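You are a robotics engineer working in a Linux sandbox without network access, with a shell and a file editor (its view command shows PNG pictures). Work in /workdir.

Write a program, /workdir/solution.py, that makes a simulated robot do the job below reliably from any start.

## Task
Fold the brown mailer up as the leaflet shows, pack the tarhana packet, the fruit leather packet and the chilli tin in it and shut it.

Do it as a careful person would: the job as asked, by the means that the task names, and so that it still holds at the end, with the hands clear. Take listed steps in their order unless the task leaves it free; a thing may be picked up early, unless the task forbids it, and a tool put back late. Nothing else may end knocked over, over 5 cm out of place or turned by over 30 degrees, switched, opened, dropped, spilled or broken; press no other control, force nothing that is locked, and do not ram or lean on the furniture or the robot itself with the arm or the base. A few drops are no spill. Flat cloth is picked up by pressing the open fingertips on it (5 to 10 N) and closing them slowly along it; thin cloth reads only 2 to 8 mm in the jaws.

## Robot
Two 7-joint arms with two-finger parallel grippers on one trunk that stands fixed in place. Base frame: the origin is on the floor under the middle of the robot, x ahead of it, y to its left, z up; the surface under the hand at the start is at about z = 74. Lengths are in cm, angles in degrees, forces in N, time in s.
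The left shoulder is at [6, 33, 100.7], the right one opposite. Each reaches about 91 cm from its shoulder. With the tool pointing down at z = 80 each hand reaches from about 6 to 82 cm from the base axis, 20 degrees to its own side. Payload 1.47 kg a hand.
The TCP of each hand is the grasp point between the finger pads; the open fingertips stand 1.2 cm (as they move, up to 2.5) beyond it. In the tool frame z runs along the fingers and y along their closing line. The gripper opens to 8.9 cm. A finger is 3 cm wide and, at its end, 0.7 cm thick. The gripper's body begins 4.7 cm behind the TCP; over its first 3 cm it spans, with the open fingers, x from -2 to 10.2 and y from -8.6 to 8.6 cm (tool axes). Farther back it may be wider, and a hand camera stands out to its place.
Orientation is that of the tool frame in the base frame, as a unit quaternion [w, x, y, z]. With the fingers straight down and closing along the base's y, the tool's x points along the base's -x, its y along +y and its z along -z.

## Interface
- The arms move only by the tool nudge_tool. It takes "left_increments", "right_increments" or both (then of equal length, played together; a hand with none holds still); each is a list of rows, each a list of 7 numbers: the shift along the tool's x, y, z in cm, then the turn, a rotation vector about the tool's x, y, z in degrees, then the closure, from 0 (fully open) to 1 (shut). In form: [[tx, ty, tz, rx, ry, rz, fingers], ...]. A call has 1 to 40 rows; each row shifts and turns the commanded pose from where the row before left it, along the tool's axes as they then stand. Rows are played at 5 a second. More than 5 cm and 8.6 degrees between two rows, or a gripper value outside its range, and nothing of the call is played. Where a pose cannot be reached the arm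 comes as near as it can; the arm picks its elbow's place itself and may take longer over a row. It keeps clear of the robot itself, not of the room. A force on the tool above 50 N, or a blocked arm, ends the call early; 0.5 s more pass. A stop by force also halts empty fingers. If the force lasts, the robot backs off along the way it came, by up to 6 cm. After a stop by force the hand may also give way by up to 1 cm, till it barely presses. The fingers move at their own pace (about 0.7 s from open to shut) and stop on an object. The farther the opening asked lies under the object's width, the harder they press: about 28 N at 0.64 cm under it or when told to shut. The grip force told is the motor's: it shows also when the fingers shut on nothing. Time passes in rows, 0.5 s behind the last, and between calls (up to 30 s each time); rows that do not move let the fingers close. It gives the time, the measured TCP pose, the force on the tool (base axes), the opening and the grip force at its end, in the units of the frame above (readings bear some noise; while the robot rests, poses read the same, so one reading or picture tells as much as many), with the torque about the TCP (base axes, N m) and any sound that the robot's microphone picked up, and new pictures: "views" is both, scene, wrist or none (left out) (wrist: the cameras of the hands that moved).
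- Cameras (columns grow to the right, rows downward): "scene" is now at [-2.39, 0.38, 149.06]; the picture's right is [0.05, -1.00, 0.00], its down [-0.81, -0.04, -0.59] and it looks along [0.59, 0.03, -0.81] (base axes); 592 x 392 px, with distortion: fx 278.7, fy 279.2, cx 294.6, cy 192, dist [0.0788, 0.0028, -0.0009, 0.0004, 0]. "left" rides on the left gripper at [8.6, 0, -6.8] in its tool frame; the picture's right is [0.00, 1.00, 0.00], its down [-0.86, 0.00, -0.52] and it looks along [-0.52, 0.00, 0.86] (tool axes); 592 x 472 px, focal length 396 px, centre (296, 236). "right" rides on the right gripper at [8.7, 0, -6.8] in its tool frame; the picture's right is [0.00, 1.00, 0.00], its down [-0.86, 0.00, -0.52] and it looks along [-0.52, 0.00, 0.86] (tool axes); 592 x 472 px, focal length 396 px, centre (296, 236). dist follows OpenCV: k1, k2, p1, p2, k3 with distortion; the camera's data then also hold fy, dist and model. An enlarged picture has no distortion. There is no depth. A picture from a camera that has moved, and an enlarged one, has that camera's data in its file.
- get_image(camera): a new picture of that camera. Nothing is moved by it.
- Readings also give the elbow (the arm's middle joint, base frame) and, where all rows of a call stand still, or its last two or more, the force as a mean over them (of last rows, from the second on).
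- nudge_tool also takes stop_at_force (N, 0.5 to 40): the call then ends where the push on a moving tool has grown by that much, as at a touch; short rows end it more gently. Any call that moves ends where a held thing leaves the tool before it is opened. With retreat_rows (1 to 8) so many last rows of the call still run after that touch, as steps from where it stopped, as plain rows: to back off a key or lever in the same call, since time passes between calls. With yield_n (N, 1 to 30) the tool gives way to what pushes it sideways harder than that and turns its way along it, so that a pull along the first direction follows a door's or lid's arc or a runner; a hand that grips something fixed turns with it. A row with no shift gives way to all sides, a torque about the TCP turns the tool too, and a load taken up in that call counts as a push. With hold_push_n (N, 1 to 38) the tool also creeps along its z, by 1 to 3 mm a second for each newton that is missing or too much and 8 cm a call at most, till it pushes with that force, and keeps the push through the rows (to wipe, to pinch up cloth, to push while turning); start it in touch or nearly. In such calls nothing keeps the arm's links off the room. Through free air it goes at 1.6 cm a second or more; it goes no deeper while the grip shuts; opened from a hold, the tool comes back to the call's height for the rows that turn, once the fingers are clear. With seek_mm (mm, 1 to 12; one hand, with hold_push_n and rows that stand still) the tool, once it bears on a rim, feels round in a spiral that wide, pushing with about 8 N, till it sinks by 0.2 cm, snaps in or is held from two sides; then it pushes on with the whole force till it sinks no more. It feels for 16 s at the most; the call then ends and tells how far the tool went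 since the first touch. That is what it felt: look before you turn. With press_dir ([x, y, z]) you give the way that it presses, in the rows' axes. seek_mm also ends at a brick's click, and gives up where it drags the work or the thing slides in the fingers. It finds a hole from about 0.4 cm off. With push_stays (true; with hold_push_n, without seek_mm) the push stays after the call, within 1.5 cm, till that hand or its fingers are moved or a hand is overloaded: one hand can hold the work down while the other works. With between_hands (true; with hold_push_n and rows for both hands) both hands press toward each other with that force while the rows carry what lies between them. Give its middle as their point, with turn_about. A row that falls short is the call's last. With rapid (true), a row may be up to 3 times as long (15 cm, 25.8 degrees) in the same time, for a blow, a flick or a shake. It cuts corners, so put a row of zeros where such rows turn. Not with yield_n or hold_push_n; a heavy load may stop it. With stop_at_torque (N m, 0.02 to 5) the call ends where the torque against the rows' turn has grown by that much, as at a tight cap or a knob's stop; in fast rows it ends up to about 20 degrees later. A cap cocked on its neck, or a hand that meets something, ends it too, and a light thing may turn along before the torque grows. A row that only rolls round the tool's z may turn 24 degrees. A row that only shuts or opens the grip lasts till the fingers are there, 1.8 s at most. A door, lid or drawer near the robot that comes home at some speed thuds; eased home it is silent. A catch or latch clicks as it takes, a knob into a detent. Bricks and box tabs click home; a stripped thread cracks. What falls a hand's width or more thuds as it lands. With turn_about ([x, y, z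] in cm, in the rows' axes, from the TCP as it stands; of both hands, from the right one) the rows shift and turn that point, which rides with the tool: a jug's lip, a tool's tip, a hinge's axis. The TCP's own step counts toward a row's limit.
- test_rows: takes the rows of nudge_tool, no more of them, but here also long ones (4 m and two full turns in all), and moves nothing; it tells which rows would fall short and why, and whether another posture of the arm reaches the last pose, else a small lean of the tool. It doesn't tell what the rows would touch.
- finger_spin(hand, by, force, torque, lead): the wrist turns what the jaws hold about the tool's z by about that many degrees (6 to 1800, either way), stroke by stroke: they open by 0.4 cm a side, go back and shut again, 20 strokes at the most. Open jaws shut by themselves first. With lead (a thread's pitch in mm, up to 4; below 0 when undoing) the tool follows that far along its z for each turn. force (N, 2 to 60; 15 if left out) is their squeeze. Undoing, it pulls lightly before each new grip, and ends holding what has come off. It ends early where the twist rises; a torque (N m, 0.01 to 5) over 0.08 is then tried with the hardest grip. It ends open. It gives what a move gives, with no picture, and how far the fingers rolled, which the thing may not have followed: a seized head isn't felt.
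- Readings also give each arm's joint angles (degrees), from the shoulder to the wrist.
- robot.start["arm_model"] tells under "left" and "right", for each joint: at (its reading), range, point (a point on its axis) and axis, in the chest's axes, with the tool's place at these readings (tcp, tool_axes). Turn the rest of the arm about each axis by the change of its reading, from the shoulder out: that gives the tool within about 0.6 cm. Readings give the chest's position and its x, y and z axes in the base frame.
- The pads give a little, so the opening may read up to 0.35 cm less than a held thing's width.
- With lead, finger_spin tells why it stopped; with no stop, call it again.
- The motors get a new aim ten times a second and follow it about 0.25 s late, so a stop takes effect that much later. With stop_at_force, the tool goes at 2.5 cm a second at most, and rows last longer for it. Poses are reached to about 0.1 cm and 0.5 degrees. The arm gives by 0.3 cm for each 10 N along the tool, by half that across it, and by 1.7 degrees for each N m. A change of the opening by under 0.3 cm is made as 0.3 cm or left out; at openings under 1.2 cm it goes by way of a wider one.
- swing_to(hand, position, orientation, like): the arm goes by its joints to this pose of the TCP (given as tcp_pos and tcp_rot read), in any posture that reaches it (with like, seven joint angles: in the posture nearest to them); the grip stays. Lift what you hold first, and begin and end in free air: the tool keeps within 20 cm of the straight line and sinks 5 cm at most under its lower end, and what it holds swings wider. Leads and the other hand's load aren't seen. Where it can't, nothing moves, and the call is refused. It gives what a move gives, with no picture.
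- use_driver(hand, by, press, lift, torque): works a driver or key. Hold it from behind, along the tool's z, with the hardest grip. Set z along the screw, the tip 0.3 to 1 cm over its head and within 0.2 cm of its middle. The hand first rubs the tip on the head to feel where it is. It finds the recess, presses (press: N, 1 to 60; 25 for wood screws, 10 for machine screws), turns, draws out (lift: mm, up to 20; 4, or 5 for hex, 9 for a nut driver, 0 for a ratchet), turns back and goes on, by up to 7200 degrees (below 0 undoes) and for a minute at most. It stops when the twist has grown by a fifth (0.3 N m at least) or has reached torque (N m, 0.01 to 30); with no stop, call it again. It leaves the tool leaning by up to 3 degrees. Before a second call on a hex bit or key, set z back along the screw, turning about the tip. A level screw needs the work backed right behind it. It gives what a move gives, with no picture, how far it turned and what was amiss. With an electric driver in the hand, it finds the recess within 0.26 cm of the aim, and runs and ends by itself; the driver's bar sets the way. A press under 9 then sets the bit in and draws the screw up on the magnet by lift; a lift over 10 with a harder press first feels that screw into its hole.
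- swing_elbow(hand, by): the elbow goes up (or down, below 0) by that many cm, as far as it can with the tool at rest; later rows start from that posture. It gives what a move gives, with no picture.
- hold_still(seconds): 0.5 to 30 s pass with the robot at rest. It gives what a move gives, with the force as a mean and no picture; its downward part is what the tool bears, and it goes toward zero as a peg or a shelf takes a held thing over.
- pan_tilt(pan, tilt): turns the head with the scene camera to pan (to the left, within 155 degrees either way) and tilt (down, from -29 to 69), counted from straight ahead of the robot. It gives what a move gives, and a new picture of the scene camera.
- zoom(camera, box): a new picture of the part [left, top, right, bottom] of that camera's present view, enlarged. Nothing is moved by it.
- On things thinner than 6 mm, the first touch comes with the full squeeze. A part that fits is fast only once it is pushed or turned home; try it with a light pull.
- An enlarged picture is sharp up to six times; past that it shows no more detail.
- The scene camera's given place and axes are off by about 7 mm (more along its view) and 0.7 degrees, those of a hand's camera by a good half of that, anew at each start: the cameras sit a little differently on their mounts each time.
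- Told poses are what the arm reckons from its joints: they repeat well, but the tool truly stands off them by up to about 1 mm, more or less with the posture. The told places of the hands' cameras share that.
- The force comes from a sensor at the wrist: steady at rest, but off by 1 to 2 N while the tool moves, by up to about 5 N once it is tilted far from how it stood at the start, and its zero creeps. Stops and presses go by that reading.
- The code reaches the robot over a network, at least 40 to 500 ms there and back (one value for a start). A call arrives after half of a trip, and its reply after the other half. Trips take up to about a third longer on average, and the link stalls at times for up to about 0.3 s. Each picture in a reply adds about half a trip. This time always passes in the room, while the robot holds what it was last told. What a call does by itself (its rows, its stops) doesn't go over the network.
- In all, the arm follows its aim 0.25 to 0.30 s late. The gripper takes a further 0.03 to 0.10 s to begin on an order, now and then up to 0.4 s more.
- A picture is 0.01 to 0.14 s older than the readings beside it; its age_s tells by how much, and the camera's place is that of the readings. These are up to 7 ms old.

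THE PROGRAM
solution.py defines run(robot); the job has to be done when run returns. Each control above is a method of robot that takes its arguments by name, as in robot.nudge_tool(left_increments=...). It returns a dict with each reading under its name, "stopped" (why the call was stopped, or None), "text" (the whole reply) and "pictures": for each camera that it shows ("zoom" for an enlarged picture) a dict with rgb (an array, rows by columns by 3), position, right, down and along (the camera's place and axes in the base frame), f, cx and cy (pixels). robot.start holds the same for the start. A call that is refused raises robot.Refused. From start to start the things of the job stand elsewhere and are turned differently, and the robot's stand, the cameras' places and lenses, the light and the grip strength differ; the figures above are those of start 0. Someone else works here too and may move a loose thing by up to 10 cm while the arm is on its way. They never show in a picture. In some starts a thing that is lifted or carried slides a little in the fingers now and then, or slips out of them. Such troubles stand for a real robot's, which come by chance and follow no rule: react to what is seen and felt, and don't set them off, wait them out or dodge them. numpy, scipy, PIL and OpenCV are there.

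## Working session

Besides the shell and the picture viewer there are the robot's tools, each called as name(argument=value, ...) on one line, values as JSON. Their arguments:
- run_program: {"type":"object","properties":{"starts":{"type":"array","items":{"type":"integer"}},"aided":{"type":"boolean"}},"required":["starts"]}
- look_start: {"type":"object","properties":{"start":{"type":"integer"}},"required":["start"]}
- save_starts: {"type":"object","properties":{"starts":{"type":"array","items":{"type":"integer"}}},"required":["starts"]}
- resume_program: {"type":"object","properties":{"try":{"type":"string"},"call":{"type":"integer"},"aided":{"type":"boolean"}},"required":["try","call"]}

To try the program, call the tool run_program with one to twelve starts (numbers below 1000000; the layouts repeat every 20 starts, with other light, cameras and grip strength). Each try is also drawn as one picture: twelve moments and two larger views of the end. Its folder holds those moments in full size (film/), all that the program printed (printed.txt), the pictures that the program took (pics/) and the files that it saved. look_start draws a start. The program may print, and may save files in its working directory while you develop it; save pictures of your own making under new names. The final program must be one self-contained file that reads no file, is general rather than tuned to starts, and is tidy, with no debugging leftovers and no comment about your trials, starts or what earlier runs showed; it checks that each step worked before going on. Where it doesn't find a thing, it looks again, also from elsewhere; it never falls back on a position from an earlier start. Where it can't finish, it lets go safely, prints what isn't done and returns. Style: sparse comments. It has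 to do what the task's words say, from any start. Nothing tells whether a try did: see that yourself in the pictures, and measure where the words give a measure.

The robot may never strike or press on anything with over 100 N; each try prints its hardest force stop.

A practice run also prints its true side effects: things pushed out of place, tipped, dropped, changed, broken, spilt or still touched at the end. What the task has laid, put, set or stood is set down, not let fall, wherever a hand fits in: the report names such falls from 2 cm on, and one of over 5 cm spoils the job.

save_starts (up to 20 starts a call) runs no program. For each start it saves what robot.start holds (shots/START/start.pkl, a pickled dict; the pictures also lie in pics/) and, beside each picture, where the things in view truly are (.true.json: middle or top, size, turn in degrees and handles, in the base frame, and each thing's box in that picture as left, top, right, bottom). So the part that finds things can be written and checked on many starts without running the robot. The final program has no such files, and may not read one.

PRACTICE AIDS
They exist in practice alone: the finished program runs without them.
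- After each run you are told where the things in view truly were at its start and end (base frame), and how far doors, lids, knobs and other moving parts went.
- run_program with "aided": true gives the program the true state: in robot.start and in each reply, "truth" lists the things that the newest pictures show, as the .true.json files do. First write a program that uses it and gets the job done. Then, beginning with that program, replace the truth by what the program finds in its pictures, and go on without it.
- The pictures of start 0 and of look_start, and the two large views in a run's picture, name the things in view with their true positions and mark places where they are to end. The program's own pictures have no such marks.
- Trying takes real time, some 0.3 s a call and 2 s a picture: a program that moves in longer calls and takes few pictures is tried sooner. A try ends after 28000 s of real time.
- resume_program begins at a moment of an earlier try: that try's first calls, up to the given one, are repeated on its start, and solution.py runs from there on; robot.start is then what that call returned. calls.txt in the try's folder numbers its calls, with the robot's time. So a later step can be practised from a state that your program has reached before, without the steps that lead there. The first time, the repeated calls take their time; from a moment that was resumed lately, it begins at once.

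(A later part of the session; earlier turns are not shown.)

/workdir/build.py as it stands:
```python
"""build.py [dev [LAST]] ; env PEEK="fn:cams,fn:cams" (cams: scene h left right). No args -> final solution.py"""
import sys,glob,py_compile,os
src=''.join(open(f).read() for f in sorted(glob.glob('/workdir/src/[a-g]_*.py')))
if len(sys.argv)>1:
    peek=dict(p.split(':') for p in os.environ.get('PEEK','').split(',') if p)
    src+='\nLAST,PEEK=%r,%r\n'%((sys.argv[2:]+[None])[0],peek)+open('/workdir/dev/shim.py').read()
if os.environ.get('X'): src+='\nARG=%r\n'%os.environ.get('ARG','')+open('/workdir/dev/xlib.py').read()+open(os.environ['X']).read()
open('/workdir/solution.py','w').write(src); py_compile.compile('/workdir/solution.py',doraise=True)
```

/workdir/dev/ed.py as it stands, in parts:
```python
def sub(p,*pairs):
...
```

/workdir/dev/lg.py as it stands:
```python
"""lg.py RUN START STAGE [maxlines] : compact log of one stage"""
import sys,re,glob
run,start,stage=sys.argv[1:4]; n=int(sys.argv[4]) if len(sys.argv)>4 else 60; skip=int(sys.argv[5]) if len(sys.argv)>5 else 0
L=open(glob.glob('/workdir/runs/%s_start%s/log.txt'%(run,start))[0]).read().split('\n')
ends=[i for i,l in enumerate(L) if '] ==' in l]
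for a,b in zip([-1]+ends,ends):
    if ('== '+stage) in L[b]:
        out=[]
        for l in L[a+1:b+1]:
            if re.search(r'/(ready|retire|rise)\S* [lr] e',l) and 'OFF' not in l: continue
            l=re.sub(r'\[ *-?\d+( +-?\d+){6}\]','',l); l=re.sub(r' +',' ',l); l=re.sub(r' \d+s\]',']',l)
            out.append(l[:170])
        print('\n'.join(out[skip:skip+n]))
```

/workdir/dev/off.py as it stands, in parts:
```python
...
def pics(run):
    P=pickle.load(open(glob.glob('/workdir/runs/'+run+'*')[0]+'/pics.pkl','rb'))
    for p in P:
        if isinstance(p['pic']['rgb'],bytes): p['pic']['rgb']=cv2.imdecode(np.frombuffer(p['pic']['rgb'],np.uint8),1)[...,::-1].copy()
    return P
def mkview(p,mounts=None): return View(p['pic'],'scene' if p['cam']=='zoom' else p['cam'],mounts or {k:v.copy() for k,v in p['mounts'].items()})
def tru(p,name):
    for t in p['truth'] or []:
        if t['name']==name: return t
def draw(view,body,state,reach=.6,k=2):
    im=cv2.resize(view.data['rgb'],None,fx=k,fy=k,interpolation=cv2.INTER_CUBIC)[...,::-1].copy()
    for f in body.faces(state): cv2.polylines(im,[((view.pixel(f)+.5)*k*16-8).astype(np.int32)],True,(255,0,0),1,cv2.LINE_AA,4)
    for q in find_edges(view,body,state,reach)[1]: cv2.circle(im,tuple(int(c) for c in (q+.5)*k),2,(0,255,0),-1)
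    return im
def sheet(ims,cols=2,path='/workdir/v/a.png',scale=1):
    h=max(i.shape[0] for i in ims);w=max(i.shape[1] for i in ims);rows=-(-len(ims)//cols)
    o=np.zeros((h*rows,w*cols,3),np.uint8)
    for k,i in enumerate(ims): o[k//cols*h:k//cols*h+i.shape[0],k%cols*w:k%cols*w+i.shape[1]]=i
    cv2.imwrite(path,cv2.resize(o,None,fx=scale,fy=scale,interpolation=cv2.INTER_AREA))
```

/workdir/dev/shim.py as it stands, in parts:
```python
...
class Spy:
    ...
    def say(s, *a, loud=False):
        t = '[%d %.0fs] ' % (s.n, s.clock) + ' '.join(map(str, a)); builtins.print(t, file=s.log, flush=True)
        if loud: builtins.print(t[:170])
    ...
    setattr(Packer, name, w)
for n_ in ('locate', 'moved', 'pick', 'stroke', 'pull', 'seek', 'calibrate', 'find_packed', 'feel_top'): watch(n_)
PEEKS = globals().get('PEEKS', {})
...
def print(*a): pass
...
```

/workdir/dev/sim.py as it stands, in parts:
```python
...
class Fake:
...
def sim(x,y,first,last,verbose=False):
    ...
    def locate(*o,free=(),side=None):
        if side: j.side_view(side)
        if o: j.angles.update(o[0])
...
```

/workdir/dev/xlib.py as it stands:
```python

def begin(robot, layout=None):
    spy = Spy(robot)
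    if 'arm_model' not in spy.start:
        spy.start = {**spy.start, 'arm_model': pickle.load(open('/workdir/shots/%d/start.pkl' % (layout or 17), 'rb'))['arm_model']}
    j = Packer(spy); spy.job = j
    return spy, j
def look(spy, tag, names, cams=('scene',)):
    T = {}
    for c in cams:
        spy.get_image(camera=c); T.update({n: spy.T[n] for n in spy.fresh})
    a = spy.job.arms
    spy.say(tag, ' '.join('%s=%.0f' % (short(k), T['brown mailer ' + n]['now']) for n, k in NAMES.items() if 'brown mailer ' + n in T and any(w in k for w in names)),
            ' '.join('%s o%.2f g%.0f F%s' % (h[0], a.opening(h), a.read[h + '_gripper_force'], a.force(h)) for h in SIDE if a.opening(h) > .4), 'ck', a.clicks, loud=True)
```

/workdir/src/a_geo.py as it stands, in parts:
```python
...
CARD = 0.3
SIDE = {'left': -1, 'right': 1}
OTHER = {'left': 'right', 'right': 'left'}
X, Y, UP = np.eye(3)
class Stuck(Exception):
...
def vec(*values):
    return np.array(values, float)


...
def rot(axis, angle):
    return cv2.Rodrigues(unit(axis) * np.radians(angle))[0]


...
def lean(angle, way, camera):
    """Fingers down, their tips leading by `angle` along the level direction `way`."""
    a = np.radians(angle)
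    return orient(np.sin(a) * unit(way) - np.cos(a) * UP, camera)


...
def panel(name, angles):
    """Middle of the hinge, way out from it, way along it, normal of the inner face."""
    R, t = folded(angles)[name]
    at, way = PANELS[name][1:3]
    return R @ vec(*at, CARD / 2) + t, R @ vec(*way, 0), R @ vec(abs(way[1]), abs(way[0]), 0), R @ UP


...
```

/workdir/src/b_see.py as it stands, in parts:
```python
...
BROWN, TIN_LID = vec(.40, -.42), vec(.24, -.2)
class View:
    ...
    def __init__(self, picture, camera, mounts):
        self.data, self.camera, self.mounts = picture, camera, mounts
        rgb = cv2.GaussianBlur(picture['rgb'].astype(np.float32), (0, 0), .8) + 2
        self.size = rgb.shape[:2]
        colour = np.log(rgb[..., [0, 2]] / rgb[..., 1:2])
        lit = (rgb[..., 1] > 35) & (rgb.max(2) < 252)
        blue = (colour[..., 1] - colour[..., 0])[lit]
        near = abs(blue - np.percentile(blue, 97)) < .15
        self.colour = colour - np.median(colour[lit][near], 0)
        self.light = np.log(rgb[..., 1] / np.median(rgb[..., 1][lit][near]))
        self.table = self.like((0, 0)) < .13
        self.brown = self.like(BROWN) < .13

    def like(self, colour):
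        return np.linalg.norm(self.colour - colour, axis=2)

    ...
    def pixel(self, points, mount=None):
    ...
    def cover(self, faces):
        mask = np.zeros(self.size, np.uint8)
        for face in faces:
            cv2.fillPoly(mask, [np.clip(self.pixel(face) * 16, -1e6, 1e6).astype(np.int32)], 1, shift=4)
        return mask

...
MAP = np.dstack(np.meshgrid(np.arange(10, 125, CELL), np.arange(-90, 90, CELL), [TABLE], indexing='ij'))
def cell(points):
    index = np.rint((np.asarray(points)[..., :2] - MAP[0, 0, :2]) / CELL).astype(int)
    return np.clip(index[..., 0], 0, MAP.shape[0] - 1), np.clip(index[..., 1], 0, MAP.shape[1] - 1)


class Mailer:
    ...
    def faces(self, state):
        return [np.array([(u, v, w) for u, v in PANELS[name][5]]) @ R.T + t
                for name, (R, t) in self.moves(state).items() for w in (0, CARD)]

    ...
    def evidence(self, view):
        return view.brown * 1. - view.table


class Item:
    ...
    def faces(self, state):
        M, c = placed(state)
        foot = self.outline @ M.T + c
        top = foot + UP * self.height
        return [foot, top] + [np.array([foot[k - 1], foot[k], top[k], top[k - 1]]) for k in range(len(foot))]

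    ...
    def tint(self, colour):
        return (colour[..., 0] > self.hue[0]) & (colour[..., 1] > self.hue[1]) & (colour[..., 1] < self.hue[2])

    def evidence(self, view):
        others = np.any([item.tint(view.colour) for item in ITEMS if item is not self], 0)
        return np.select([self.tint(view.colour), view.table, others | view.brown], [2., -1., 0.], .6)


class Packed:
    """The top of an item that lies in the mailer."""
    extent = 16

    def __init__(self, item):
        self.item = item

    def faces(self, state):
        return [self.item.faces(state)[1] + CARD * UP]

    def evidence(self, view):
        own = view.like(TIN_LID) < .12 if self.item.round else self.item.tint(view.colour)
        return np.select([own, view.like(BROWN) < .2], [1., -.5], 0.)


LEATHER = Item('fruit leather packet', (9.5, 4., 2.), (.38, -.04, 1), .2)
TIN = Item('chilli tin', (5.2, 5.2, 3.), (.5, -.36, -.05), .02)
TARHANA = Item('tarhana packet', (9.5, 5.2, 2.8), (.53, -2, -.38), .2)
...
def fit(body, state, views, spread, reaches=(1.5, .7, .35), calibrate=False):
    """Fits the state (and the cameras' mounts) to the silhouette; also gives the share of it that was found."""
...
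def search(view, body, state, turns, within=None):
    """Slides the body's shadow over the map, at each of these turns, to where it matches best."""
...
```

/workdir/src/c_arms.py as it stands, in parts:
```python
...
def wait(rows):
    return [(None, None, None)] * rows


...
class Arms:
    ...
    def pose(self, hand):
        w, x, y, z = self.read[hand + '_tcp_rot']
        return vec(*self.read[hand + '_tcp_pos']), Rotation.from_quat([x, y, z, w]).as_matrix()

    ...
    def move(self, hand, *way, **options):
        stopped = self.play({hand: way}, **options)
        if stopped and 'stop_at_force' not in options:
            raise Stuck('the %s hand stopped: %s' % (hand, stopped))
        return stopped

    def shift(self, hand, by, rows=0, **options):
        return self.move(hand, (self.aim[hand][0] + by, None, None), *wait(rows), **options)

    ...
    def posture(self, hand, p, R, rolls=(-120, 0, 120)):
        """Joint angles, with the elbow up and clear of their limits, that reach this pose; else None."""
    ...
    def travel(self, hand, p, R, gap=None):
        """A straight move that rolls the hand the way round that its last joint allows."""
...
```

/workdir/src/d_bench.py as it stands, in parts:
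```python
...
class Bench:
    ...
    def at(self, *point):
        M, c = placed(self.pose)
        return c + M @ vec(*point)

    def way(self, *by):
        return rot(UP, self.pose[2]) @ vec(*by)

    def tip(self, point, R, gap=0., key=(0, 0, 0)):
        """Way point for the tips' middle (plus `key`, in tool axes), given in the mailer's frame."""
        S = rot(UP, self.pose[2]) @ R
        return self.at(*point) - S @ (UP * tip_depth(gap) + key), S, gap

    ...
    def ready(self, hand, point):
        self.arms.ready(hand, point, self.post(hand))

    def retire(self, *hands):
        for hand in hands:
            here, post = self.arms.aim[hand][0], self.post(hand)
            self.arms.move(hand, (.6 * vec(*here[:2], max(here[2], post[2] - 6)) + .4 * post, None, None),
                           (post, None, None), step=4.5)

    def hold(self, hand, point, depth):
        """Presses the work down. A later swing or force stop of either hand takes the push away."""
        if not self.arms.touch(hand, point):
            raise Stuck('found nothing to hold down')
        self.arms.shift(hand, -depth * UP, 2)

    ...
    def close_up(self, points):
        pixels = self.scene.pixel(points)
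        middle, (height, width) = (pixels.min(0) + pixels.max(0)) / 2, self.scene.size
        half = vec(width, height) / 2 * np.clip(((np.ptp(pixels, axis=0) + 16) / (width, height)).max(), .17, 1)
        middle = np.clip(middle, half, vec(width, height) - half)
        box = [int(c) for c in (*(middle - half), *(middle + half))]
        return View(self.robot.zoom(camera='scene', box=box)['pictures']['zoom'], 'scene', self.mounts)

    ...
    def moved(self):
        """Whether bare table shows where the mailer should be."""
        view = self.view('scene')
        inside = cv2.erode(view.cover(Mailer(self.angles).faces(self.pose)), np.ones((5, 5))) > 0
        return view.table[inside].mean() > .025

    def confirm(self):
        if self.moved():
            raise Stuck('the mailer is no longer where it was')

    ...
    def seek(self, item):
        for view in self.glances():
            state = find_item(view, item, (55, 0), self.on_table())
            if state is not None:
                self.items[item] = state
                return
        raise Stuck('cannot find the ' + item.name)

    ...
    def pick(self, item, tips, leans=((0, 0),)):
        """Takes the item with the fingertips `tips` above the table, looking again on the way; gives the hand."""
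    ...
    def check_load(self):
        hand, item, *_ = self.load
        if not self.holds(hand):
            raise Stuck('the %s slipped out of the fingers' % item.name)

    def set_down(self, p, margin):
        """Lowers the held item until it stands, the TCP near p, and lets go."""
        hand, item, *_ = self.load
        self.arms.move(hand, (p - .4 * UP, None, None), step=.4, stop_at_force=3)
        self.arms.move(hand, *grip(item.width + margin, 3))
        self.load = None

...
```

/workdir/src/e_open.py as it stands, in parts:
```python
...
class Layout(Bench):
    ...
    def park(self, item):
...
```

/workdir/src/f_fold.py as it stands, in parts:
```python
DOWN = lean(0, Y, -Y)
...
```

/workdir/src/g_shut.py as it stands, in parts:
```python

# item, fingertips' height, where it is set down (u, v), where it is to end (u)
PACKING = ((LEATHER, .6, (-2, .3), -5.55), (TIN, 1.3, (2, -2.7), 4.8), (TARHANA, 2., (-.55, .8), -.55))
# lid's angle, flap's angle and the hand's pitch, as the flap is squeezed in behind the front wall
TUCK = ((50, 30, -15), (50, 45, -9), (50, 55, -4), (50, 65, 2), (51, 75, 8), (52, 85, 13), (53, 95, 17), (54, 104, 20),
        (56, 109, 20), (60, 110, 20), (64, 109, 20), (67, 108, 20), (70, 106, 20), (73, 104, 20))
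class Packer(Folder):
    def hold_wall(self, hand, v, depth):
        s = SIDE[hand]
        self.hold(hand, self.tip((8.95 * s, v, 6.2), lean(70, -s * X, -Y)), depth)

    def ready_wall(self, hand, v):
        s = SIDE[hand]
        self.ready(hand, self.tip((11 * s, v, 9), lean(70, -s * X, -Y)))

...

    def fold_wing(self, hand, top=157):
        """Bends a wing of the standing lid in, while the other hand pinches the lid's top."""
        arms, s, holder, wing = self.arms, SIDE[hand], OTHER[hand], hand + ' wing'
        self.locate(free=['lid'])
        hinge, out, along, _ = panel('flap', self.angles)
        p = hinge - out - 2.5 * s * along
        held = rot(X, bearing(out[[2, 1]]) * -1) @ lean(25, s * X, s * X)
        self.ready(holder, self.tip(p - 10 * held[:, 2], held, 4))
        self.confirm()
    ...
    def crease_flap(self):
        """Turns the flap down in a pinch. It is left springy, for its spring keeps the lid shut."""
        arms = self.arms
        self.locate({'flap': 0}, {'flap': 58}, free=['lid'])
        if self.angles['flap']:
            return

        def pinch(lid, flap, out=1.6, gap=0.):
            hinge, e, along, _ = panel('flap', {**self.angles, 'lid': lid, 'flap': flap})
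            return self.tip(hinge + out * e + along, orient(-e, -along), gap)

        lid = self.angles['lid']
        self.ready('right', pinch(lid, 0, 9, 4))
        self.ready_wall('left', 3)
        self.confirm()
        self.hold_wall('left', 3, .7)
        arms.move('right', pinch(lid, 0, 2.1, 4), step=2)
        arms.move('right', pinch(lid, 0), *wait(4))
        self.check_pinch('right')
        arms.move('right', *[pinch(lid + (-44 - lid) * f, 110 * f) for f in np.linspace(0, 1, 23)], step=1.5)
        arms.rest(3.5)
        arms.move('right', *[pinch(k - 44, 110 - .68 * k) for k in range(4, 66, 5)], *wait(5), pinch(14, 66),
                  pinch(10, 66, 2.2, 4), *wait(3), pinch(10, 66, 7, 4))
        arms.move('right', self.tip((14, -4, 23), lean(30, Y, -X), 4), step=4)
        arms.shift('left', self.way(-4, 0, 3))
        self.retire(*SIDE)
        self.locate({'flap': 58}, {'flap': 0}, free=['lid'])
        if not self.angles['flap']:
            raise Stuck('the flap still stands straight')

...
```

```bash
cd /workdir && python3 - <<'E'
exec(open('/workdir/dev/off.py').read())
P=pics('054_start103')
ps=[p for p in P if p['stage'].startswith('pack chilli') and p['cam']=='right'][:1]+[p for p in P if p['stage'].startswith('pack chilli') and p['cam']=='scene'][:1]
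print([(p['n'],p['stage'],p['cam']) for p in P if p['cam']=='right'][:12])
ims=[]
for p in ps:
    v=mkview(p); t=tru(p,TIN.name); print(t)
    st=vec(*t['centre'][:2],0)
    near=np.linalg.norm(MAP[...,:2]-st[:2],axis=2)<18
    s=st
    for _ in range(2): s=search(v,TIN,s,[0],near)
    s2,share=fit(TIN,s,[v],[2,2,15],(1.2,.6,.4))
    inside=v.cover(TIN.faces(s2))>0
    print(s,s2,share,v.table[inside].mean(),TIN.tint(v.colour[inside]).mean(),np.median(v.colour[inside],0), np.median(v.light[inside]))
    ims+=[draw(v,TIN,s2,k=1),np.dstack([v.table*255,v.brown*255,TIN.tint(v.colour)*255]).astype(np.uint8)]
sheet(ims,2)
E
```

```text
[(16, 'survey', 'right'), (19, 'survey', 'right'), (42, 'clear_table', 'right'), (48, 'clear_table', 'right'), (50, 'clear_table', 'right'), (53, 'clear_table', 'right'), (56, 'clear_table', 'right'), (59, 'clear_table', 'right'), (212, 'fold_ears right', 'right'), (321, 'pack chilli tin', 'right'), (324, 'pack chilli tin', 'right'), (327, 'pack chilli tin', 'right')]
{'name': 'chilli tin', 'centre': [45.1, -40.9, 75.5], 'size': [5.2, 5.2, 3.0], 'yaw': 88.0, 'tilt': 0, 'foot_top_z': [74.0, 77.0]}
[ 45.5 -41.    0. ] [ 45.15 -40.87   0.74] 0.6595744680851063 0.33365579955499663 0.06026893682886718 [ 0.15 -0.09] 0.78323585
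{'name': 'chilli tin', 'centre': [45.1, -40.9, 75.5], 'size': [5.2, 5.2, 3.0], 'yaw': 88.0, 'tilt': 0, 'foot_top_z': [74.0, 77.0]}
[ 45. -41.   0.] [ 44.82 -40.77   0.03] 1.0 0.014124293785310734 0.18361581920903955 [ 0.21 -0.14] -0.1342319
```

View /workdir/v/a.png

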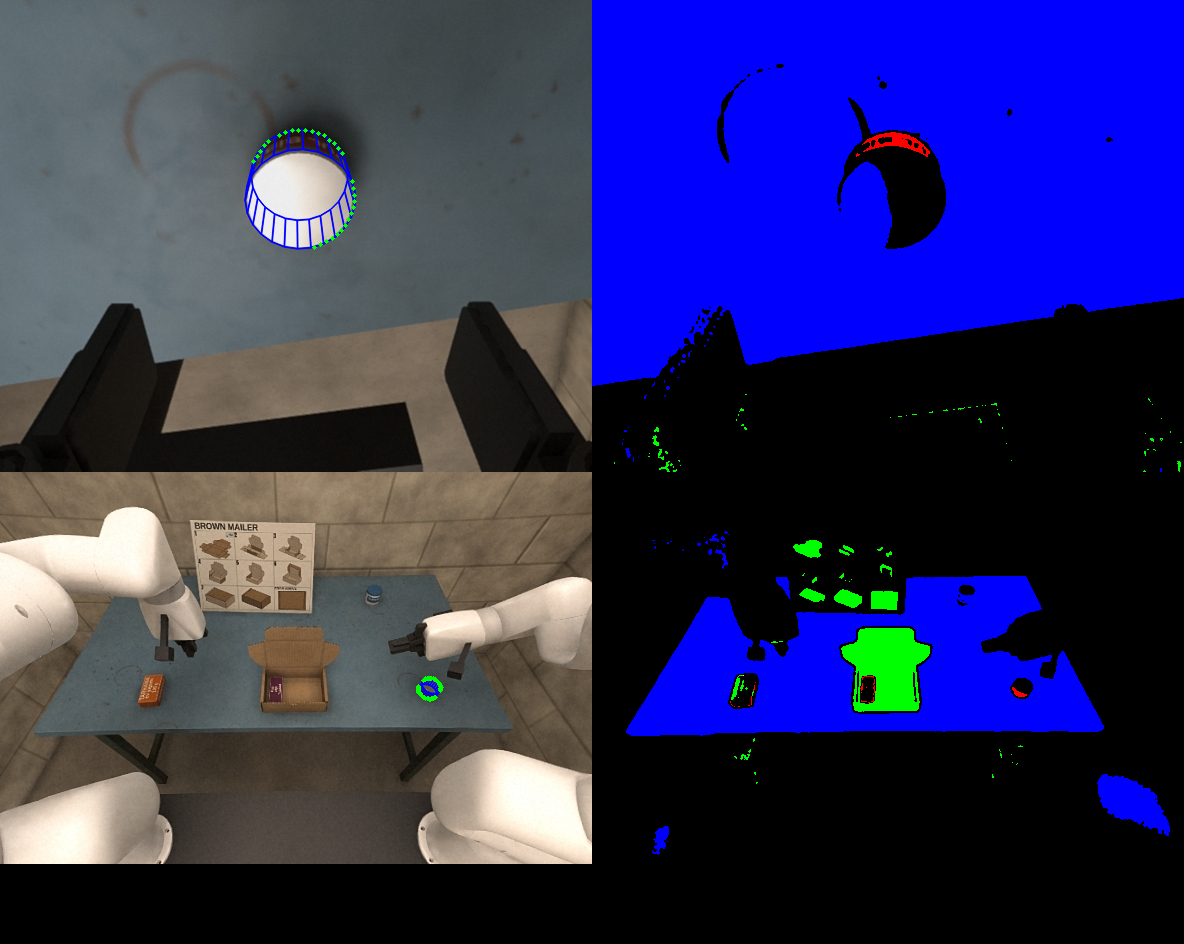

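```bash
cd /workdir && cat > /tmp/gl.py <<'E'
exec(open('/workdir/dev/off.py').read())
import os
rows=[]
for d in sorted(glob.glob('/workdir/runs/05[24]_start*')):
    P=pics(os.path.basename(d))
    mx={}
    for p in P:
        if p['fn'].endswith('pick/view') or p['cam']=='scene' and 'seek' in p['fn']:
            v=mkview(p); t=tru(p,TIN.name)
            m=v.table.copy(); lid=None
            if t and t['centre'][2]<75.6:
                st=vec(*t['centre'][:2],0); c=v.cover(TIN.faces(st)); m&=cv2.dilate(c,np.ones((15,15)))==0
                top=cv2.erode(v.cover([TIN.faces(st)[1]]),np.ones((3,3)))>0
                if top.sum()>20 and (p['cam']=='scene' or 'tin' in p['stage'] or np.linalg.norm(v.pixel(vec(*t['centre']))-(296,200))<80): lid=(v.table[top].mean(),np.median(v.light[top]))
            on=v.cover([vec((p['edge'] or 40)+1,-65,74),vec((p['edge'] or 40)+1,65,74),vec(90,65,74),vec(90,-65,74)] and [np.array([[(p['edge'] or 40)+1,-65,74],[(p['edge'] or 40)+1,65,74],[90,65,74],[90,-65,74]],float)])>0 if p['cam']=='scene' else np.ones(v.size,bool)
            k='s' if p['cam']=='scene' else 'h'
            mx.setdefault(k,[]).append(np.percentile(v.light[m&on],99.5))
            if lid: mx.setdefault(k+'lid',[]).append(lid)
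    print(os.path.basename(d),'table99.5 h %.2f s %.2f'%(max(mx['h']),max(mx['s'])),'hlid',np.array(sorted(mx.get('hlid',[(0,0)]))[-1]),'slid',np.array(sorted(mx.get('slid',[(0,0)]))[-1]))
E
python3 /tmp/gl.py
```

```text
052_start11 table99.5 h 0.30 s 0.22 hlid [0.02 0.32] slid [0.   0.03]
052_start12 table99.5 h 0.33 s 0.24 hlid [0.46 0.88] slid [ 0.01 -0.01]
052_start13 table99.5 h 0.37 s 0.26 hlid [0.01 0.76] slid [ 0.   -0.02]
052_start15 table99.5 h 0.29 s 0.24 hlid [0.04 0.68] slid [ 0.   -0.08]
052_start16 table99.5 h 0.34 s 0.26 hlid [0.33 0.83] slid [ 0.   -0.04]
052_start4 table99.5 h 0.33 s 0.23 hlid [0.02 0.75] slid [ 0.02 -0.05]
052_start7 table99.5 h 0.29 s 0.23 hlid [0.02 0.62] slid [0.   0.11]
052_start9 table99.5 h 0.33 s 0.22 hlid [0.01 0.77] slid [ 0.   -0.03]
054_start100 table99.5 h 0.29 s 0.24 hlid [0.01 0.74] slid [0.   0.32]
054_start101 table99.5 h 0.30 s 0.22 hlid [0.03 0.71] slid [ 0.   -0.04]
054_start102 table99.5 h 0.30 s 0.21 hlid [0.03 0.81] slid [ 0.  -0.1]
054_start103 table99.5 h 0.34 s 0.99 hlid [0.59 0.79] slid [0.   0.06]
054_start105 table99.5 h 0.34 s 0.24 hlid [0.05 0.77] slid [0.   0.14]
054_start106 table99.5 h 0.32 s 0.24 hlid [0.01 0.81] slid [ 0.   -0.07]
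054_start108 table99.5 h 0.33 s 0.22 hlid [0.05 0.76] slid [ 0.   -0.08]
054_start110 table99.5 h 0.32 s 0.23 hlid [0.04 0.69] slid [ 0.   -0.05]
054_start114 table99.5 h 0.29 s 0.23 hlid [0.  0.6] slid [0. 0.]
054_start117 table99.5 h 0.37 s 0.24 hlid [0.02 0.85] slid [ 0.   -0.01]
054_start118 table99.5 h 0.35 s 0.22 hlid [0.04 0.84] slid [0.   0.32]
054_start119 table99.5 h 0.34 s 0.24 hlid [0.02 0.62] slid [0.   0.11]
```

```bash
cd /workdir && python3 dev/lg.py 054 119 'pack chilli' 60 | cut -c1-150 | head -40; grep -l 'slipped\|left the tool' runs/0[345]*/log.txt | head -30; grep -h 'slipped' runs/0[2345]*/log.txt | cut -c1-140; sed -n 1,12p runs/054_start119/printed.txt
```

```text
[376] locate pose [ 46.5 -0. -89.9] (B91 lid0) err [-0. -0. 0.1] rt=86/90 ri=94/90
[377] seek chilli tin [ 49.9 -40.7 -0.1] ([50.1, -41.0, 75.5], -83.0)
[379] pack/carry_in/pick r e [-0.1 0.1 -0.1] F [-0.1 -0.6 0.4] o 8.88 0.0 
[381] pack/carry_in/pick r e [-0. 0. 0.] F [ 0. -0.4 0.4] o 7.63 0.0 
[382] pack/carry_in/pick r e [-0.1 0.1 0. ] F [-0.3 -0.7 0.4] o 7.63 0.0 
[383] pack/carry_in/pick r e [-0.1 0.1 0. ] F [-0.1 -0.4 0.4] o 5.11 18.8 
[383] pick chilli tin right [ 50.1 -41.1 -4.6] ([50.1, -41.0, 75.5], -83.0)
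[384] pack/carry_in r e [-0.1 0.1 -0. ] F [-0.2 -0.5 -0.3] o 5.11 18.7 
[385] STOP pack/carry_in/travel stopped in row 18 (right hand): the held thing left the tool; the commanded pose is now the measured one
[385] pack/carry_in/travel r e [ 1.7 -5.9 -0.2] F [-0.1 -0.1 -0.1] o 4.92 0.1 
[386] pack/carry_in/travel l e [-0. 0. 0.] F [-0.5 0.7 0.1] o 0.0 20.1 
[386] pack/carry_in/travel r e [ 0. -0. -0.] F [ 0. -0.7 0.2] o 4.92 0.1 
[386] FAILED pack chilli tin Stuck('the chilli tin slipped out of the fingers') carry_in:1332/check_load:842
[387] let_go r e [-0. 0. 0.] F [-0.2 -0.7 -0.2] o 6.91 0.0 
[388] let_go r e [-0. 0. 0.] F [-0.3 -0.5 0. ] o 6.91 0.0 
[392] locate pose [ 46.5 -0. -89.9] (B91 lid0) err [-0. -0. 0.1] rt=86/90 ri=94/90
[393] packed chilli tin None [27.2 -3.5 1.5 62. 0. ]
[394] seek chilli tin [ 42.7 -27. -0.4] ([43.0, -27.2, 75.5], 62.0)
[396] pack/carry_in/pick r e [ 0.1 0. -0. ] F [-0.1 -0.5 0.1] o 8.88 0.0 
[398] pack/carry_in/pick r e [0.1 0.1 0. ] F [-0.2 -0.3 0.1] o 7.56 0.0 
[399] pack/carry_in/pick r e [ 0. 0.1 -0. ] F [ 0. -0.5 0.1] o 7.56 0.2 
[400] pack/carry_in/pick r e [ 0. 0.1 -0. ] F [ 0. -0.3 0.9] o 5.11 17.5 
[400] pick chilli tin right [ 43. -27.3 -2.4] ([43.0, -27.2, 75.5], 62.0)
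[401] pack/carry_in r e [0. 0. 0.1] F [ 0.1 -0.4 -0.4] o 5.11 17.1 
[402] pack/carry_in/travel r e [ 0. 0.1 -0. ] F [-0.1 -0.4 -0.3] o 5.11 17.2 
[403] moved False pose [ 46.5 -0. -89.9] (B91 lid0) err [-0. -0. 0.1] B=89/91 rt=86/90 ri=94/90
[404] pack/carry_in r e [-0. -0. -0.] F [-0.2 -0.8 -0.4] o 5.11 16.6 
[405] pack/carry_in r e [-0. -0. -0.] F [-0.1 -0.4 -0.4] o 5.11 17.1 
[406] pack/carry_in/set_down r e [ 0.1 -0.1 0.4] F [-0.2 -0.8 0.2] o 5.11 17.4 
[407] pack/carry_in/set_down r e [-0.1 0. 0. ] F [-0.2 -0.3 -0.1] o 5.59 0.1 
[408] pack/carry_in r e [-0. -0. 0.] F [ 0. -0.5 -0.1] o 5.59 0.0 
[412] pack/push r e [0.1 0.1 0. ] F [-0.3 -0.3 0.4] o 0.0 21.5 
[413] pack/push r e [-0. 0. 0.] F [-0.2 -0.4 0. ] o 0.0 21.3 
[414] hold_wall/hold/touch l e [-0.2 0.1 -0. ] F [-0.4 0.6 0.1] o 0.0 20.2 
[415] hold_wall/hold/touch l e [-0.1 0. 0.7] F [-0.5 1.2 1.1] o 0.0 20.1 
[416] push/hold_wall/hold l e [ 0. -0.1 0.4] F [-2.7 1.6 10.2] o 0.0 20.3 
[417] pack/push r e [-0.1 0.1 0. ] F [ 0.2 -0.1 0. ] o 0.0 21.8 
[418] pack/push l e [-0.1 -0. -0. ] F [-0.6 0.5 -0.1] o 0.0 20.1 
[419] pack/push r e [-0.1 0.1 -0.1] F [-0.1 -0.3 0.1] o 0.0 21.6 
[420] pack r e [-0.1 -0. -0.1] F [-0.2 0. 0. ] o 0.0 21.6 
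runs/047_start12/log.txt
runs/050_start12/log.txt
runs/051_start12/log.txt
runs/052_start11/log.txt
runs/052_start12/log.txt
runs/052_start13/log.txt
runs/052_start15/log.txt
runs/052_start16/log.txt
runs/052_start4/log.txt
runs/052_start7/log.txt
runs/052_start9/log.txt
runs/054_start101/log.txt
runs/054_start103/log.txt
runs/054_start106/log.txt
runs/054_start108/log.txt
runs/054_start114/log.txt
runs/054_start118/log.txt
runs/054_start119/log.txt
[48 89s] FAILED clear_table Stuck('the fruit leather packet slipped out of the fingers') park:900/check_load:842
[386 821s] FAILED pack chilli tin Stuck('the chilli tin slipped out of the fingers') carry_in:1332/check_load:842
[48 89s] FAILED clear_table Stuck('the fruit leather packet slipped out of the fingers') park:900/check_load:842
[155 303s] FAILED raise_back Stuck('the card is not between the fingers') check_pinch:1045
[386 821s] FAILED pack chilli tin Stuck('the chilli tin slipped out of the fingers') carry_in:1332/check_load:842
[569 1145s] FAILED close_lid Stuck('the lid has come open again') 
[621 1215s] FAILED close_lid Stuck('the lid has come open again') 
[673 1286s] FAILED close_lid Stuck('the lid has come open again') 
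[676 1290s] END close_lid
```

```bash
cd /workdir && cp -r src src_bak2 && cat dev/ed.py && python3 - <<'E'
exec(open('/workdir/dev/ed.py').read())
sub('src/b_see.py',
("""        self.table = self.like((0, 0)) < .13
""","""        self.colour[(self.light > .55) & (self.like((0, 0)) < .2)] = TIN_LID  # glare
        self.table = self.like((0, 0)) < .13
"""),
('''    """The top of an item that lies in the mailer."""
    extent = 16

    def __init__(self, item):
        self.item = item

    def faces(self, state):
        return [self.item.faces(state)[1] + CARD * UP]
''','''    """The top of an item that lies in the mailer, `level` above the table."""
    extent = 16

    def __init__(self, item, level):
        self.item, self.level = item, level

    def faces(self, state):
        return [self.item.faces(state)[1] + self.level * UP]
'''))
s=open('src/g_shut.py').read()
a=s.index('# item, fingertips'); b=s.index("# lid's angle")
s=s[:a]+'''# item, fingertips' height on it, where it is set down (u, v, w), where it is to end (u); all keep clear of the wings
PACKING = ((TIN, 1.3, (2, -2.5, CARD), 4.3), (TARHANA, 1.5, (-2.3, .8, CARD), -2.3),
           (LEATHER, .6, (-2.3, .8, CARD + TARHANA.height), -2.3))
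'''+s[b:]
a=s.index('    def hold_wall'); b=s.index('    def fold_wing')
s=s[:a]+'''    def on_wall(self, hand, off=0.):
        """Both fingers lie across the top of a side wall, or `off` from it."""
        s = SIDE[hand]
        return self.tip(((8.7 + off) * s, 0, 7.4 + off), lean(87, -s * X, UP), 5)

    def find_packed(self, item, level):
        """Place (u, v) of the item if it is seen in the mailer."""
        view = self.close_up(np.array([self.at(u, v, w) for u in (-10, 10) for v, w in ((-7, 0), (7, 6))]))
        body, local = Packed(item, level), (MAP - self.at(0, 0, 0)) @ rot(UP, self.pose[2])
        within = (abs(local[..., 0]) < 8) & (abs(local[..., 1]) < 5)
        state = search(view, body, self.pose + (0, 0, 90), [0] if item.round else range(-90, 90, 5), within)
        if body.evidence(view)[view.cover(body.faces(state)) > 0].mean() > .2:
            return local[cell(state)][:2]

    def carry_in(self, item, tips, u, v, w):
        """Takes the item over the side wall and sets it down in the mailer; gives the hand."""
        arms = self.arms
        self.seek(item)
        hand = self.pick(item, tips)
        if hand is None:
            self.park(item)
            hand = self.pick(item, tips)
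        if hand is None:
            raise Stuck('cannot reach the ' + item.name)

        def held(u, lift):
            return self.tip((u, v, tips + lift), DOWN, arms.gap[hand])

        arms.shift(hand, 3 * UP)
        arms.travel(hand, *held(20 * SIDE[hand], 4))
        self.check_load()
        if self.moved():
            self.locate()
        arms.move(hand, held(17 * SIDE[hand], 7.2), held(u, 7.2), held(u, w + 1.5))
        self.check_load()
        self.set_down(held(u, w)[0], .5)
        arms.move(hand, self.tip((u, v, 8), DOWN, arms.gap[hand]), step=1.5)
        return hand

    def slide(self, hand, item, u, v, goal):
        """Pushes an item along; one that lies by a wall or on another is drawn by a finger on its top."""
        arms, holder, d = self.arms, OTHER[hand], np.sign(goal - u)
        start, by = u - d * (item.width / 2 + 1.4), goal - u + .75 * d
        beside = item.round and abs(start) < 6
        if not beside:
            start, by = np.clip(u, -5.5, 5.5), goal - u
        self.ready(holder, self.on_wall(holder, 2.5))
        arms.move(hand, self.tip((start, v, 8), DOWN), *wait(3), self.tip((start, v, 6), DOWN))
        arms.move(hand, self.tip((start, v, 2.3 if beside else 1.8), DOWN), step=.5, stop_at_force=3)
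        self.hold(holder, self.on_wall(holder), .5)
        p = arms.aim[hand][0] + self.way(by, 0, 0)
        arms.move(hand, (arms.aim[hand][0] - .2 * UP, None, None), (p - .2 * UP, None, None), step=.5)
        arms.move(hand, (p + self.way(-.4 * d, 0, .5), None, None), (p + self.way(-.4 * d, 0, 6), None, None))
        arms.move(holder, self.on_wall(holder, 3))

    def pack(self, item, tips, spot, goal):
        self.locate()
        place = self.find_packed(item, spot[2]) if self.failures else None
        if place is None:
            hand, (u, v) = self.carry_in(item, tips, *spot), spot[:2]
        else:
            hand, (u, v) = 'right' if goal > 0 else 'left', (place[0], min(place[1], 1))
            self.ready(hand, self.tip((u, v, 11), DOWN))
        if abs(goal - u) > .7:
            self.slide(hand, item, u, v, goal)
        self.arms.move(hand, self.tip((spot[0], -1, 11), DOWN), self.tip((20 * SIDE[hand], -2, 16), DOWN), step=4)
        self.retire(*SIDE)
        self.locate()
        place = self.find_packed(item, spot[2])
        if place is None or (abs(place[0] - goal) > 1.1 and self.failures < 3):
            raise Stuck('the %s is not in its place in the mailer' % item.name)
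        del self.items[item]

'''+s[b:]
s=s.replace("""        self.ready_wall('left', 3)
        self.confirm()
        self.hold_wall('left', 3, .7)
""","""        self.ready('left', self.on_wall('left', 2.5))
        self.confirm()
        self.hold('left', self.on_wall('left'), .6)
""").replace("arms.shift('left', self.way(-4, 0, 3))","arms.move('left', self.on_wall('left', 3))")
open('src/g_shut.py','w').write(s)
s=open('dev/shim.py').read().replace(", 'feel_top'","");open('dev/shim.py','w').write(s)
E
cat dev/sim.py | head -60
```

```text
def sub(p,*pairs):
    p='/workdir/'+p; s=open(p).read()
    for a,b in pairs:
        if isinstance(a,tuple):
            i=s.index(a[0]); j=s.index(a[1],i) if a[1] else len(s); s=s[:i]+b+s[j:]
        else:
            assert a in s,(p,a); s=s.replace(a,b)
    open(p,'w').write(s)
"""offline kinematic check: python3 dev/sim.py x y first last"""
import traceback
exec(open('/workdir/dev/off.py').read())
class Fake:
    def __init__(s):
        s.start=pickle.load(open('/workdir/shots/17/start.pkl','rb')); s.a=Arms.__new__(Arms); s.a.robot=s
        s.q={h:vec(*s.start[h+'_joint angles']) for h in SIDE}; s.cmd={h:s.a.chain(h,s.q[h])[:2] for h in SIDE}; s.gap={h:8.9 for h in SIDE}; s.st={}; s.stage=''
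    def ik(s,h,p,R):
        lo,hi=np.array(s.start['arm_model'][h]['range'],float).T; q=s.q[h]
        for _ in range(25):
            t,S,pts,ax=s.a.chain(h,q); e=np.r_[(p-t)/20,cv2.Rodrigues(R@S.T)[0].ravel()]
            if abs(e).max()<1e-3: break
            J=np.vstack([np.cross(ax,t-pts).T/20,ax.T]); d=J.T@np.linalg.solve(J@J.T+3e-4*np.eye(6),e)
            q=np.clip(q+np.degrees(d)*min(1,.3/(abs(d).max()+1e-9)),lo+1,hi-1)
        s.q[h]=q; return abs(e).max()*20
    def reply(s,stopped=None):
        r=dict(stopped=stopped,heard='click')
        for h in SIDE:
            p,R=s.cmd[h]; x,y,z,w=Rotation.from_matrix(R).as_quat()
            r.update({h+'_tcp_pos':p,h+'_tcp_rot':[w,x,y,z],h+'_opening':max(.3,s.gap[h]),h+'_gripper_force':10,h+'_ft_force':[0,0,0],h+'_torque':[0,0,0],h+'_joint angles':s.q[h]})
        return r
    def nudge_tool(s,**k):
        fr=[f for f in traceback.extract_stack() if f.name not in('move','play','shift','<module>','nudge_tool','touch','hold','hold_wall','ready_wall')]
        names=[f.name for f in fr]; fn=names[-1]
        if fn in('ready','retire'): fn=[n for n in names if n not in('ready','retire')][-1]+'.'+fn
        for h in SIDE:
            for row in k.get(h+'_increments',[]):
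                p,R=s.cmd[h]; s.cmd[h]=p+R@row[:3],R@cv2.Rodrigues(np.radians(row[3:6]))[0]; s.gap[h]=8.9*(1-row[6]); q0=s.q[h]
                e=s.ik(h,*s.cmd[h]); s.st.setdefault((s.stage,fn,h),[]).append(np.r_[s.q[h],e,abs(s.q[h]-q0)[4:].max()])
        return s.reply('force' if k.get('stop_at_force',99)<20 else None)
    def swing_to(s,hand,position,orientation,like=None):
        w,x,y,z=orientation; s.cmd[hand]=vec(*position),Rotation.from_quat([x,y,z,w]).as_matrix()
        if like is not None: s.q[hand]=vec(*like)
        s.ik(hand,*s.cmd[hand]); return s.reply()
    def hold_still(s,seconds): return s.reply()
def sim(x,y,first,last,verbose=False):
    f=Fake(); j=Packer(f); j.pose=vec(x,y,-90); j.edge=x-7.3; j.room=np.full(MAP.shape[:2],50.)
    def locate(*o,free=(),side=None):
        if side: j.side_view(side)
        if o: j.angles.update(o[0])
    j.locate=locate; j.moved=lambda:False; j.view=lambda c:None; j.stand_aside()
    for words,st in j.steps()[int(first):int(last)+1]:
        if 'pack' in words: continue
        f.stage=words
        try: st()
        except Stuck as e: print(words,'STUCK',e)
    print('x',x,'y',y)
    for k,v in f.st.items():
        v=np.array(v); bad=v[:,7].max()>.3 or abs(v[:,6]).max()>160 or abs(v[:,4]).max()>160 or v[:,8].max()>22 or v[:,3].max()>172
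        if bad or verbose: print('  %-11s %-24s %s J4 %3.0f J5 %4.0f..%4.0f J6 %4.0f..%4.0f J7 %4.0f..%4.0f err %.1f jump %.0f'%(k[0],k[1],k[2][0],v[:,3].max(),v[:,4].min(),v[:,4].max(),v[:,5].min(),v[:,5].max(),v[:,6].min(),v[:,6].max(),v[:,7].max(),v[:,8].max()))
if __name__=='__main__':
    for x in sys.argv[1].split(','):
        for y in sys.argv[2].split(','): sim(float(x),float(y),sys.argv[3],sys.argv[4],len(sys.argv)>5)
```

```bash
cd /workdir && sed -i 's/2.3 if beside else 1.8/2.8 if beside else 1.8/' src/g_shut.py && python3 dev/sim.py 44,50,56 0 3 15 v | grep -E '^x|crease_flap|close_lid'; python3 - <<'E'
exec(open('/workdir/dev/sim.py').read().split("if __name__")[0])
for x in (43,50,57):
    f=Fake(); j=Packer(f); j.pose=vec(x,0,-90)
    for h in SIDE: print(x,h,j.arms.posture(h,*j.on_wall(h)[:2]))
E
```

```text
x 44.0 y 0.0
  fold the flap crease_flap.ready        r J4 136 J5   -4..  28 J6   68..  76 J7 -102.. -52 err 0.0 jump 4
  fold the flap crease_flap.ready        l J4 137 J5   56..  80 J6   85..  99 J7 -162.. -40 err 0.0 jump 4
  fold the flap crease_flap              l J4 132 J5   79..  83 J6   82..  86 J7 -166..-162 err 0.0 jump 3
  fold the flap crease_flap              r J4 155 J5 -116..  -4 J6   28..  81 J7  -52..  69 err 0.0 jump 18
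  fold the flap crease_flap.retire       l J4 137 J5   68..  78 J6   89.. 103 J7 -158..-145 err 0.0 jump 5
  fold the flap crease_flap.retire       r J4 155 J5  -45.. -42 J6   45..  46 J7  -41.. -32 err 0.0 jump 6
  shut the lid close_lid.ready          r J4 155 J5  -45..   1 J6   46..  69 J7  -71.. -41 err 0.0 jump 4
  shut the lid close_lid.ready          l J4 137 J5   68..  80 J6   85.. 103 J7 -162..-145 err 0.0 jump 4
  shut the lid close_lid                l J4 132 J5   79..  83 J6   82..  86 J7 -166..-162 err 0.0 jump 3
  shut the lid close_lid                r J4 136 J5  -40..   7 J6   25..  68 J7  -53.. -11 err 0.0 jump 7
  shut the lid close_lid.retire         l J4 137 J5   68..  78 J6   89.. 103 J7 -158..-145 err 0.0 jump 5
  shut the lid close_lid.retire         r J4 132 J5    1..   4 J6   55..  68 J7  -77.. -50 err 0.0 jump 5
x 50.0 y 0.0
  fold the flap crease_flap.ready        r J4 125 J5   -5..  28 J6   67..  81 J7 -102.. -55 err 0.0 jump 4
  fold the flap crease_flap.ready        l J4 126 J5   57..  81 J6   84..  98 J7 -157.. -38 err 0.0 jump 4
  fold the flap crease_flap              l J4 120 J5   80..  83 J6   84..  87 J7 -160..-156 err 0.0 jump 2
  fold the flap crease_flap              r J4 146 J5 -120..  -5 J6   22..  78 J7  -55..  70 err 0.0 jump 18
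  fold the flap crease_flap.retire       l J4 126 J5   71..  79 J6   89.. 102 J7 -153..-141 err 0.0 jump 4
  fold the flap crease_flap.retire       r J4 146 J5  -47.. -45 J6   41..  41 J7  -42.. -34 err 0.0 jump 5
  shut the lid close_lid.ready          r J4 146 J5  -47..  -0 J6   41..  73 J7  -73.. -42 err 0.0 jump 4
  shut the lid close_lid.ready          l J4 125 J5   71..  81 J6   86.. 102 J7 -157..-141 err 0.0 jump 4
  shut the lid close_lid                l J4 120 J5   80..  83 J6   84..  87 J7 -160..-156 err 0.0 jump 2
  shut the lid close_lid                r J4 128 J5  -35..   4 J6   24..  72 J7  -56.. -21 err 0.0 jump 7
  shut the lid close_lid.retire         l J4 126 J5   71..  79 J6   89.. 102 J7 -153..-141 err 0.0 jump 4
  shut the lid close_lid.retire         r J4 121 J5   -2..   1 J6   57..  68 J7  -78.. -52 err 0.0 jump 5
x 56.0 y 0.0
  fold the flap crease_flap.ready        r J4 118 J5   -5..  27 J6   67..  88 J7 -102.. -58 err 0.0 jump 7
  fold the flap crease_flap.ready        l J4 118 J5   58..  81 J6   84..  98 J7 -152.. -36 err 0.0 jump 3
  fold the flap crease_flap              l J4 109 J5   80..  83 J6   84..  87 J7 -154..-151 err 0.0 jump 2
  fold the flap crease_flap              r J4 139 J5 -122..  -5 J6   14..  84 J7  -58..  74 err 0.0 jump 19
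  fold the flap crease_flap.retire       l J4 117 J5   73..  80 J6   89.. 102 J7 -148..-139 err 0.0 jump 4
  fold the flap crease_flap.retire       r J4 139 J5  -53.. -50 J6   41..  43 J7  -39.. -33 err 0.0 jump 3
  shut the lid close_lid.ready          r J4 139 J5  -53..  -0 J6   43..  78 J7  -74.. -39 err 0.0 jump 4
  shut the lid close_lid.ready          l J4 117 J5   73..  81 J6   87.. 102 J7 -152..-139 err 0.0 jump 3
  shut the lid close_lid                l J4 109 J5   80..  83 J6   84..  87 J7 -154..-151 err 0.0 jump 2
  shut the lid close_lid                r J4 120 J5  -29..   3 J6   25..  77 J7  -57.. -29 err 0.0 jump 8
  shut the lid close_lid.retire         l J4 117 J5   73..  80 J6   89.. 102 J7 -148..-139 err 0.0 jump 4
  shut the lid close_lid.retire         r J4 113 J5   -3..   0 J6   59..  68 J7  -79.. -54 err 0.0 jump 4
43 left [ -4.6   63.26   0.   114.91 -94.69 -87.15   1.82]
43 right [ -4.62  63.23   0.   114.96 -94.71 -87.15   1.81]
50 left [ -3.7   69.1    0.    94.75 -94.38 -88.15  16.11]
50 right [ -3.72  69.06   0.    94.82 -94.39 -88.15  16.1 ]
57 left [  -2.7    47.58    0.    105.45   86.24   88.55 -153.06]
57 right [  -2.72   47.59    0.    105.44   86.23   88.56 -153.05]
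```

```bash
cd /workdir && grep -n 'hold_wall\|ready_wall' src/*.py; sed -n 528,536p runs/054_start119/calls.txt | cut -c1-120; cat > dev/x3.py <<'E'
def run(robot):
    spy, j = begin(robot); arms = j.arms
    j.pose = vec(46.3, -.6, -93.8)
    j.angles.update(front=90, back=91, lid=2, flap=58)
    for h in SIDE: j.angles.update({h + ' front ear': 88, h + ' back ear': 88, h + ' outer': 90, h + ' top': 90, h + ' inner': 90, h + ' wing': 90})
    arms.gap['left'] = 0
    j.view('scene')
    N = ('lid', 'flap', 'front'); C = ('scene', 'right', 'left')
    def axes(pitch):
        R = rot(X, pitch) @ lean(0, Y, -X)
        return R, R[:, 1] * np.sign(R[1, 1])
    def on_lid(lid, out, gap, pitch=0):
        (hinge, e, _, normal), (R, back) = panel('lid', {**j.angles, 'lid': lid}), axes(pitch)
        return j.tip(hinge + out * e - CARD / 2 * normal - back * gap / 2 + X, R, gap)
    def astride(lid, flap, pitch):
        angles = {**j.angles, 'lid': lid, 'flap': flap}
        (hinge, _, _, normal), (R, back) = panel('lid', angles), axes(pitch)
        fold, e, _, inside = panel('flap', angles)
        p = fold + 3.8 * e - CARD / 2 * inside
        gap = ((p - hinge) @ normal + CARD / 2) / -(back @ normal)
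        return j.tip(p + back * gap / 2 + X, R, gap)
    def L(tag):
        look(spy, tag, N, C); spy.say('   M', spy.T['brown mailer']['centre'], spy.T['brown mailer']['yaw'], 'cmd gap %.2f' % arms.gap['right'])
    lid = 2
    tilt = [on_lid(a, 9 + .026 * a, 8.8, -.3 * a) for a in np.linspace(min(lid - 4, 45), 50, 11)]
    p, R, gap = tilt[0]
    j.ready('left', j.on_wall('left', 2.5))
    j.hold('left', j.on_wall('left'), .6)
    L('held')
    arms.move('right', (p + j.way(0, 1, 0), R, gap))
    arms.move('right', *tilt, *wait(2), step=1)
    L('tilt')
    T = eval(ARG) if ARG else TUCK
    arms.move('right', *[astride(*a) for a in T[:7]], *wait(2), step=.5)
    L(str(T[6]))
    for a in T[7:]:
        arms.move('right', astride(*a), *wait(2), step=.5); L(str(a))
    arms.move('right', on_lid(76, 7.5, 8, 12), step=.5); L('free')
    arms.move('right', on_lid(80, 8.5, 8, 5), on_lid(84, 9, 8), on_lid(87, 9, 8), step=.7); L('87')
    pickle.dump(spy.pics, open('pics.pkl', 'wb'))
E
X=dev/x3.py python3 build.py dev
```

```text
528 1089.2 s swing_to
529 1091.2 s nudge_tool
530 1092.3 s nudge_tool
531 1093.3 s swing_to
532 1095.1 s nudge_tool
533 1095.3 s get_image
534 1096.4 s nudge_tool
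535 1098.2 s nudge_tool
536 1099.5 s nudge_tool
```

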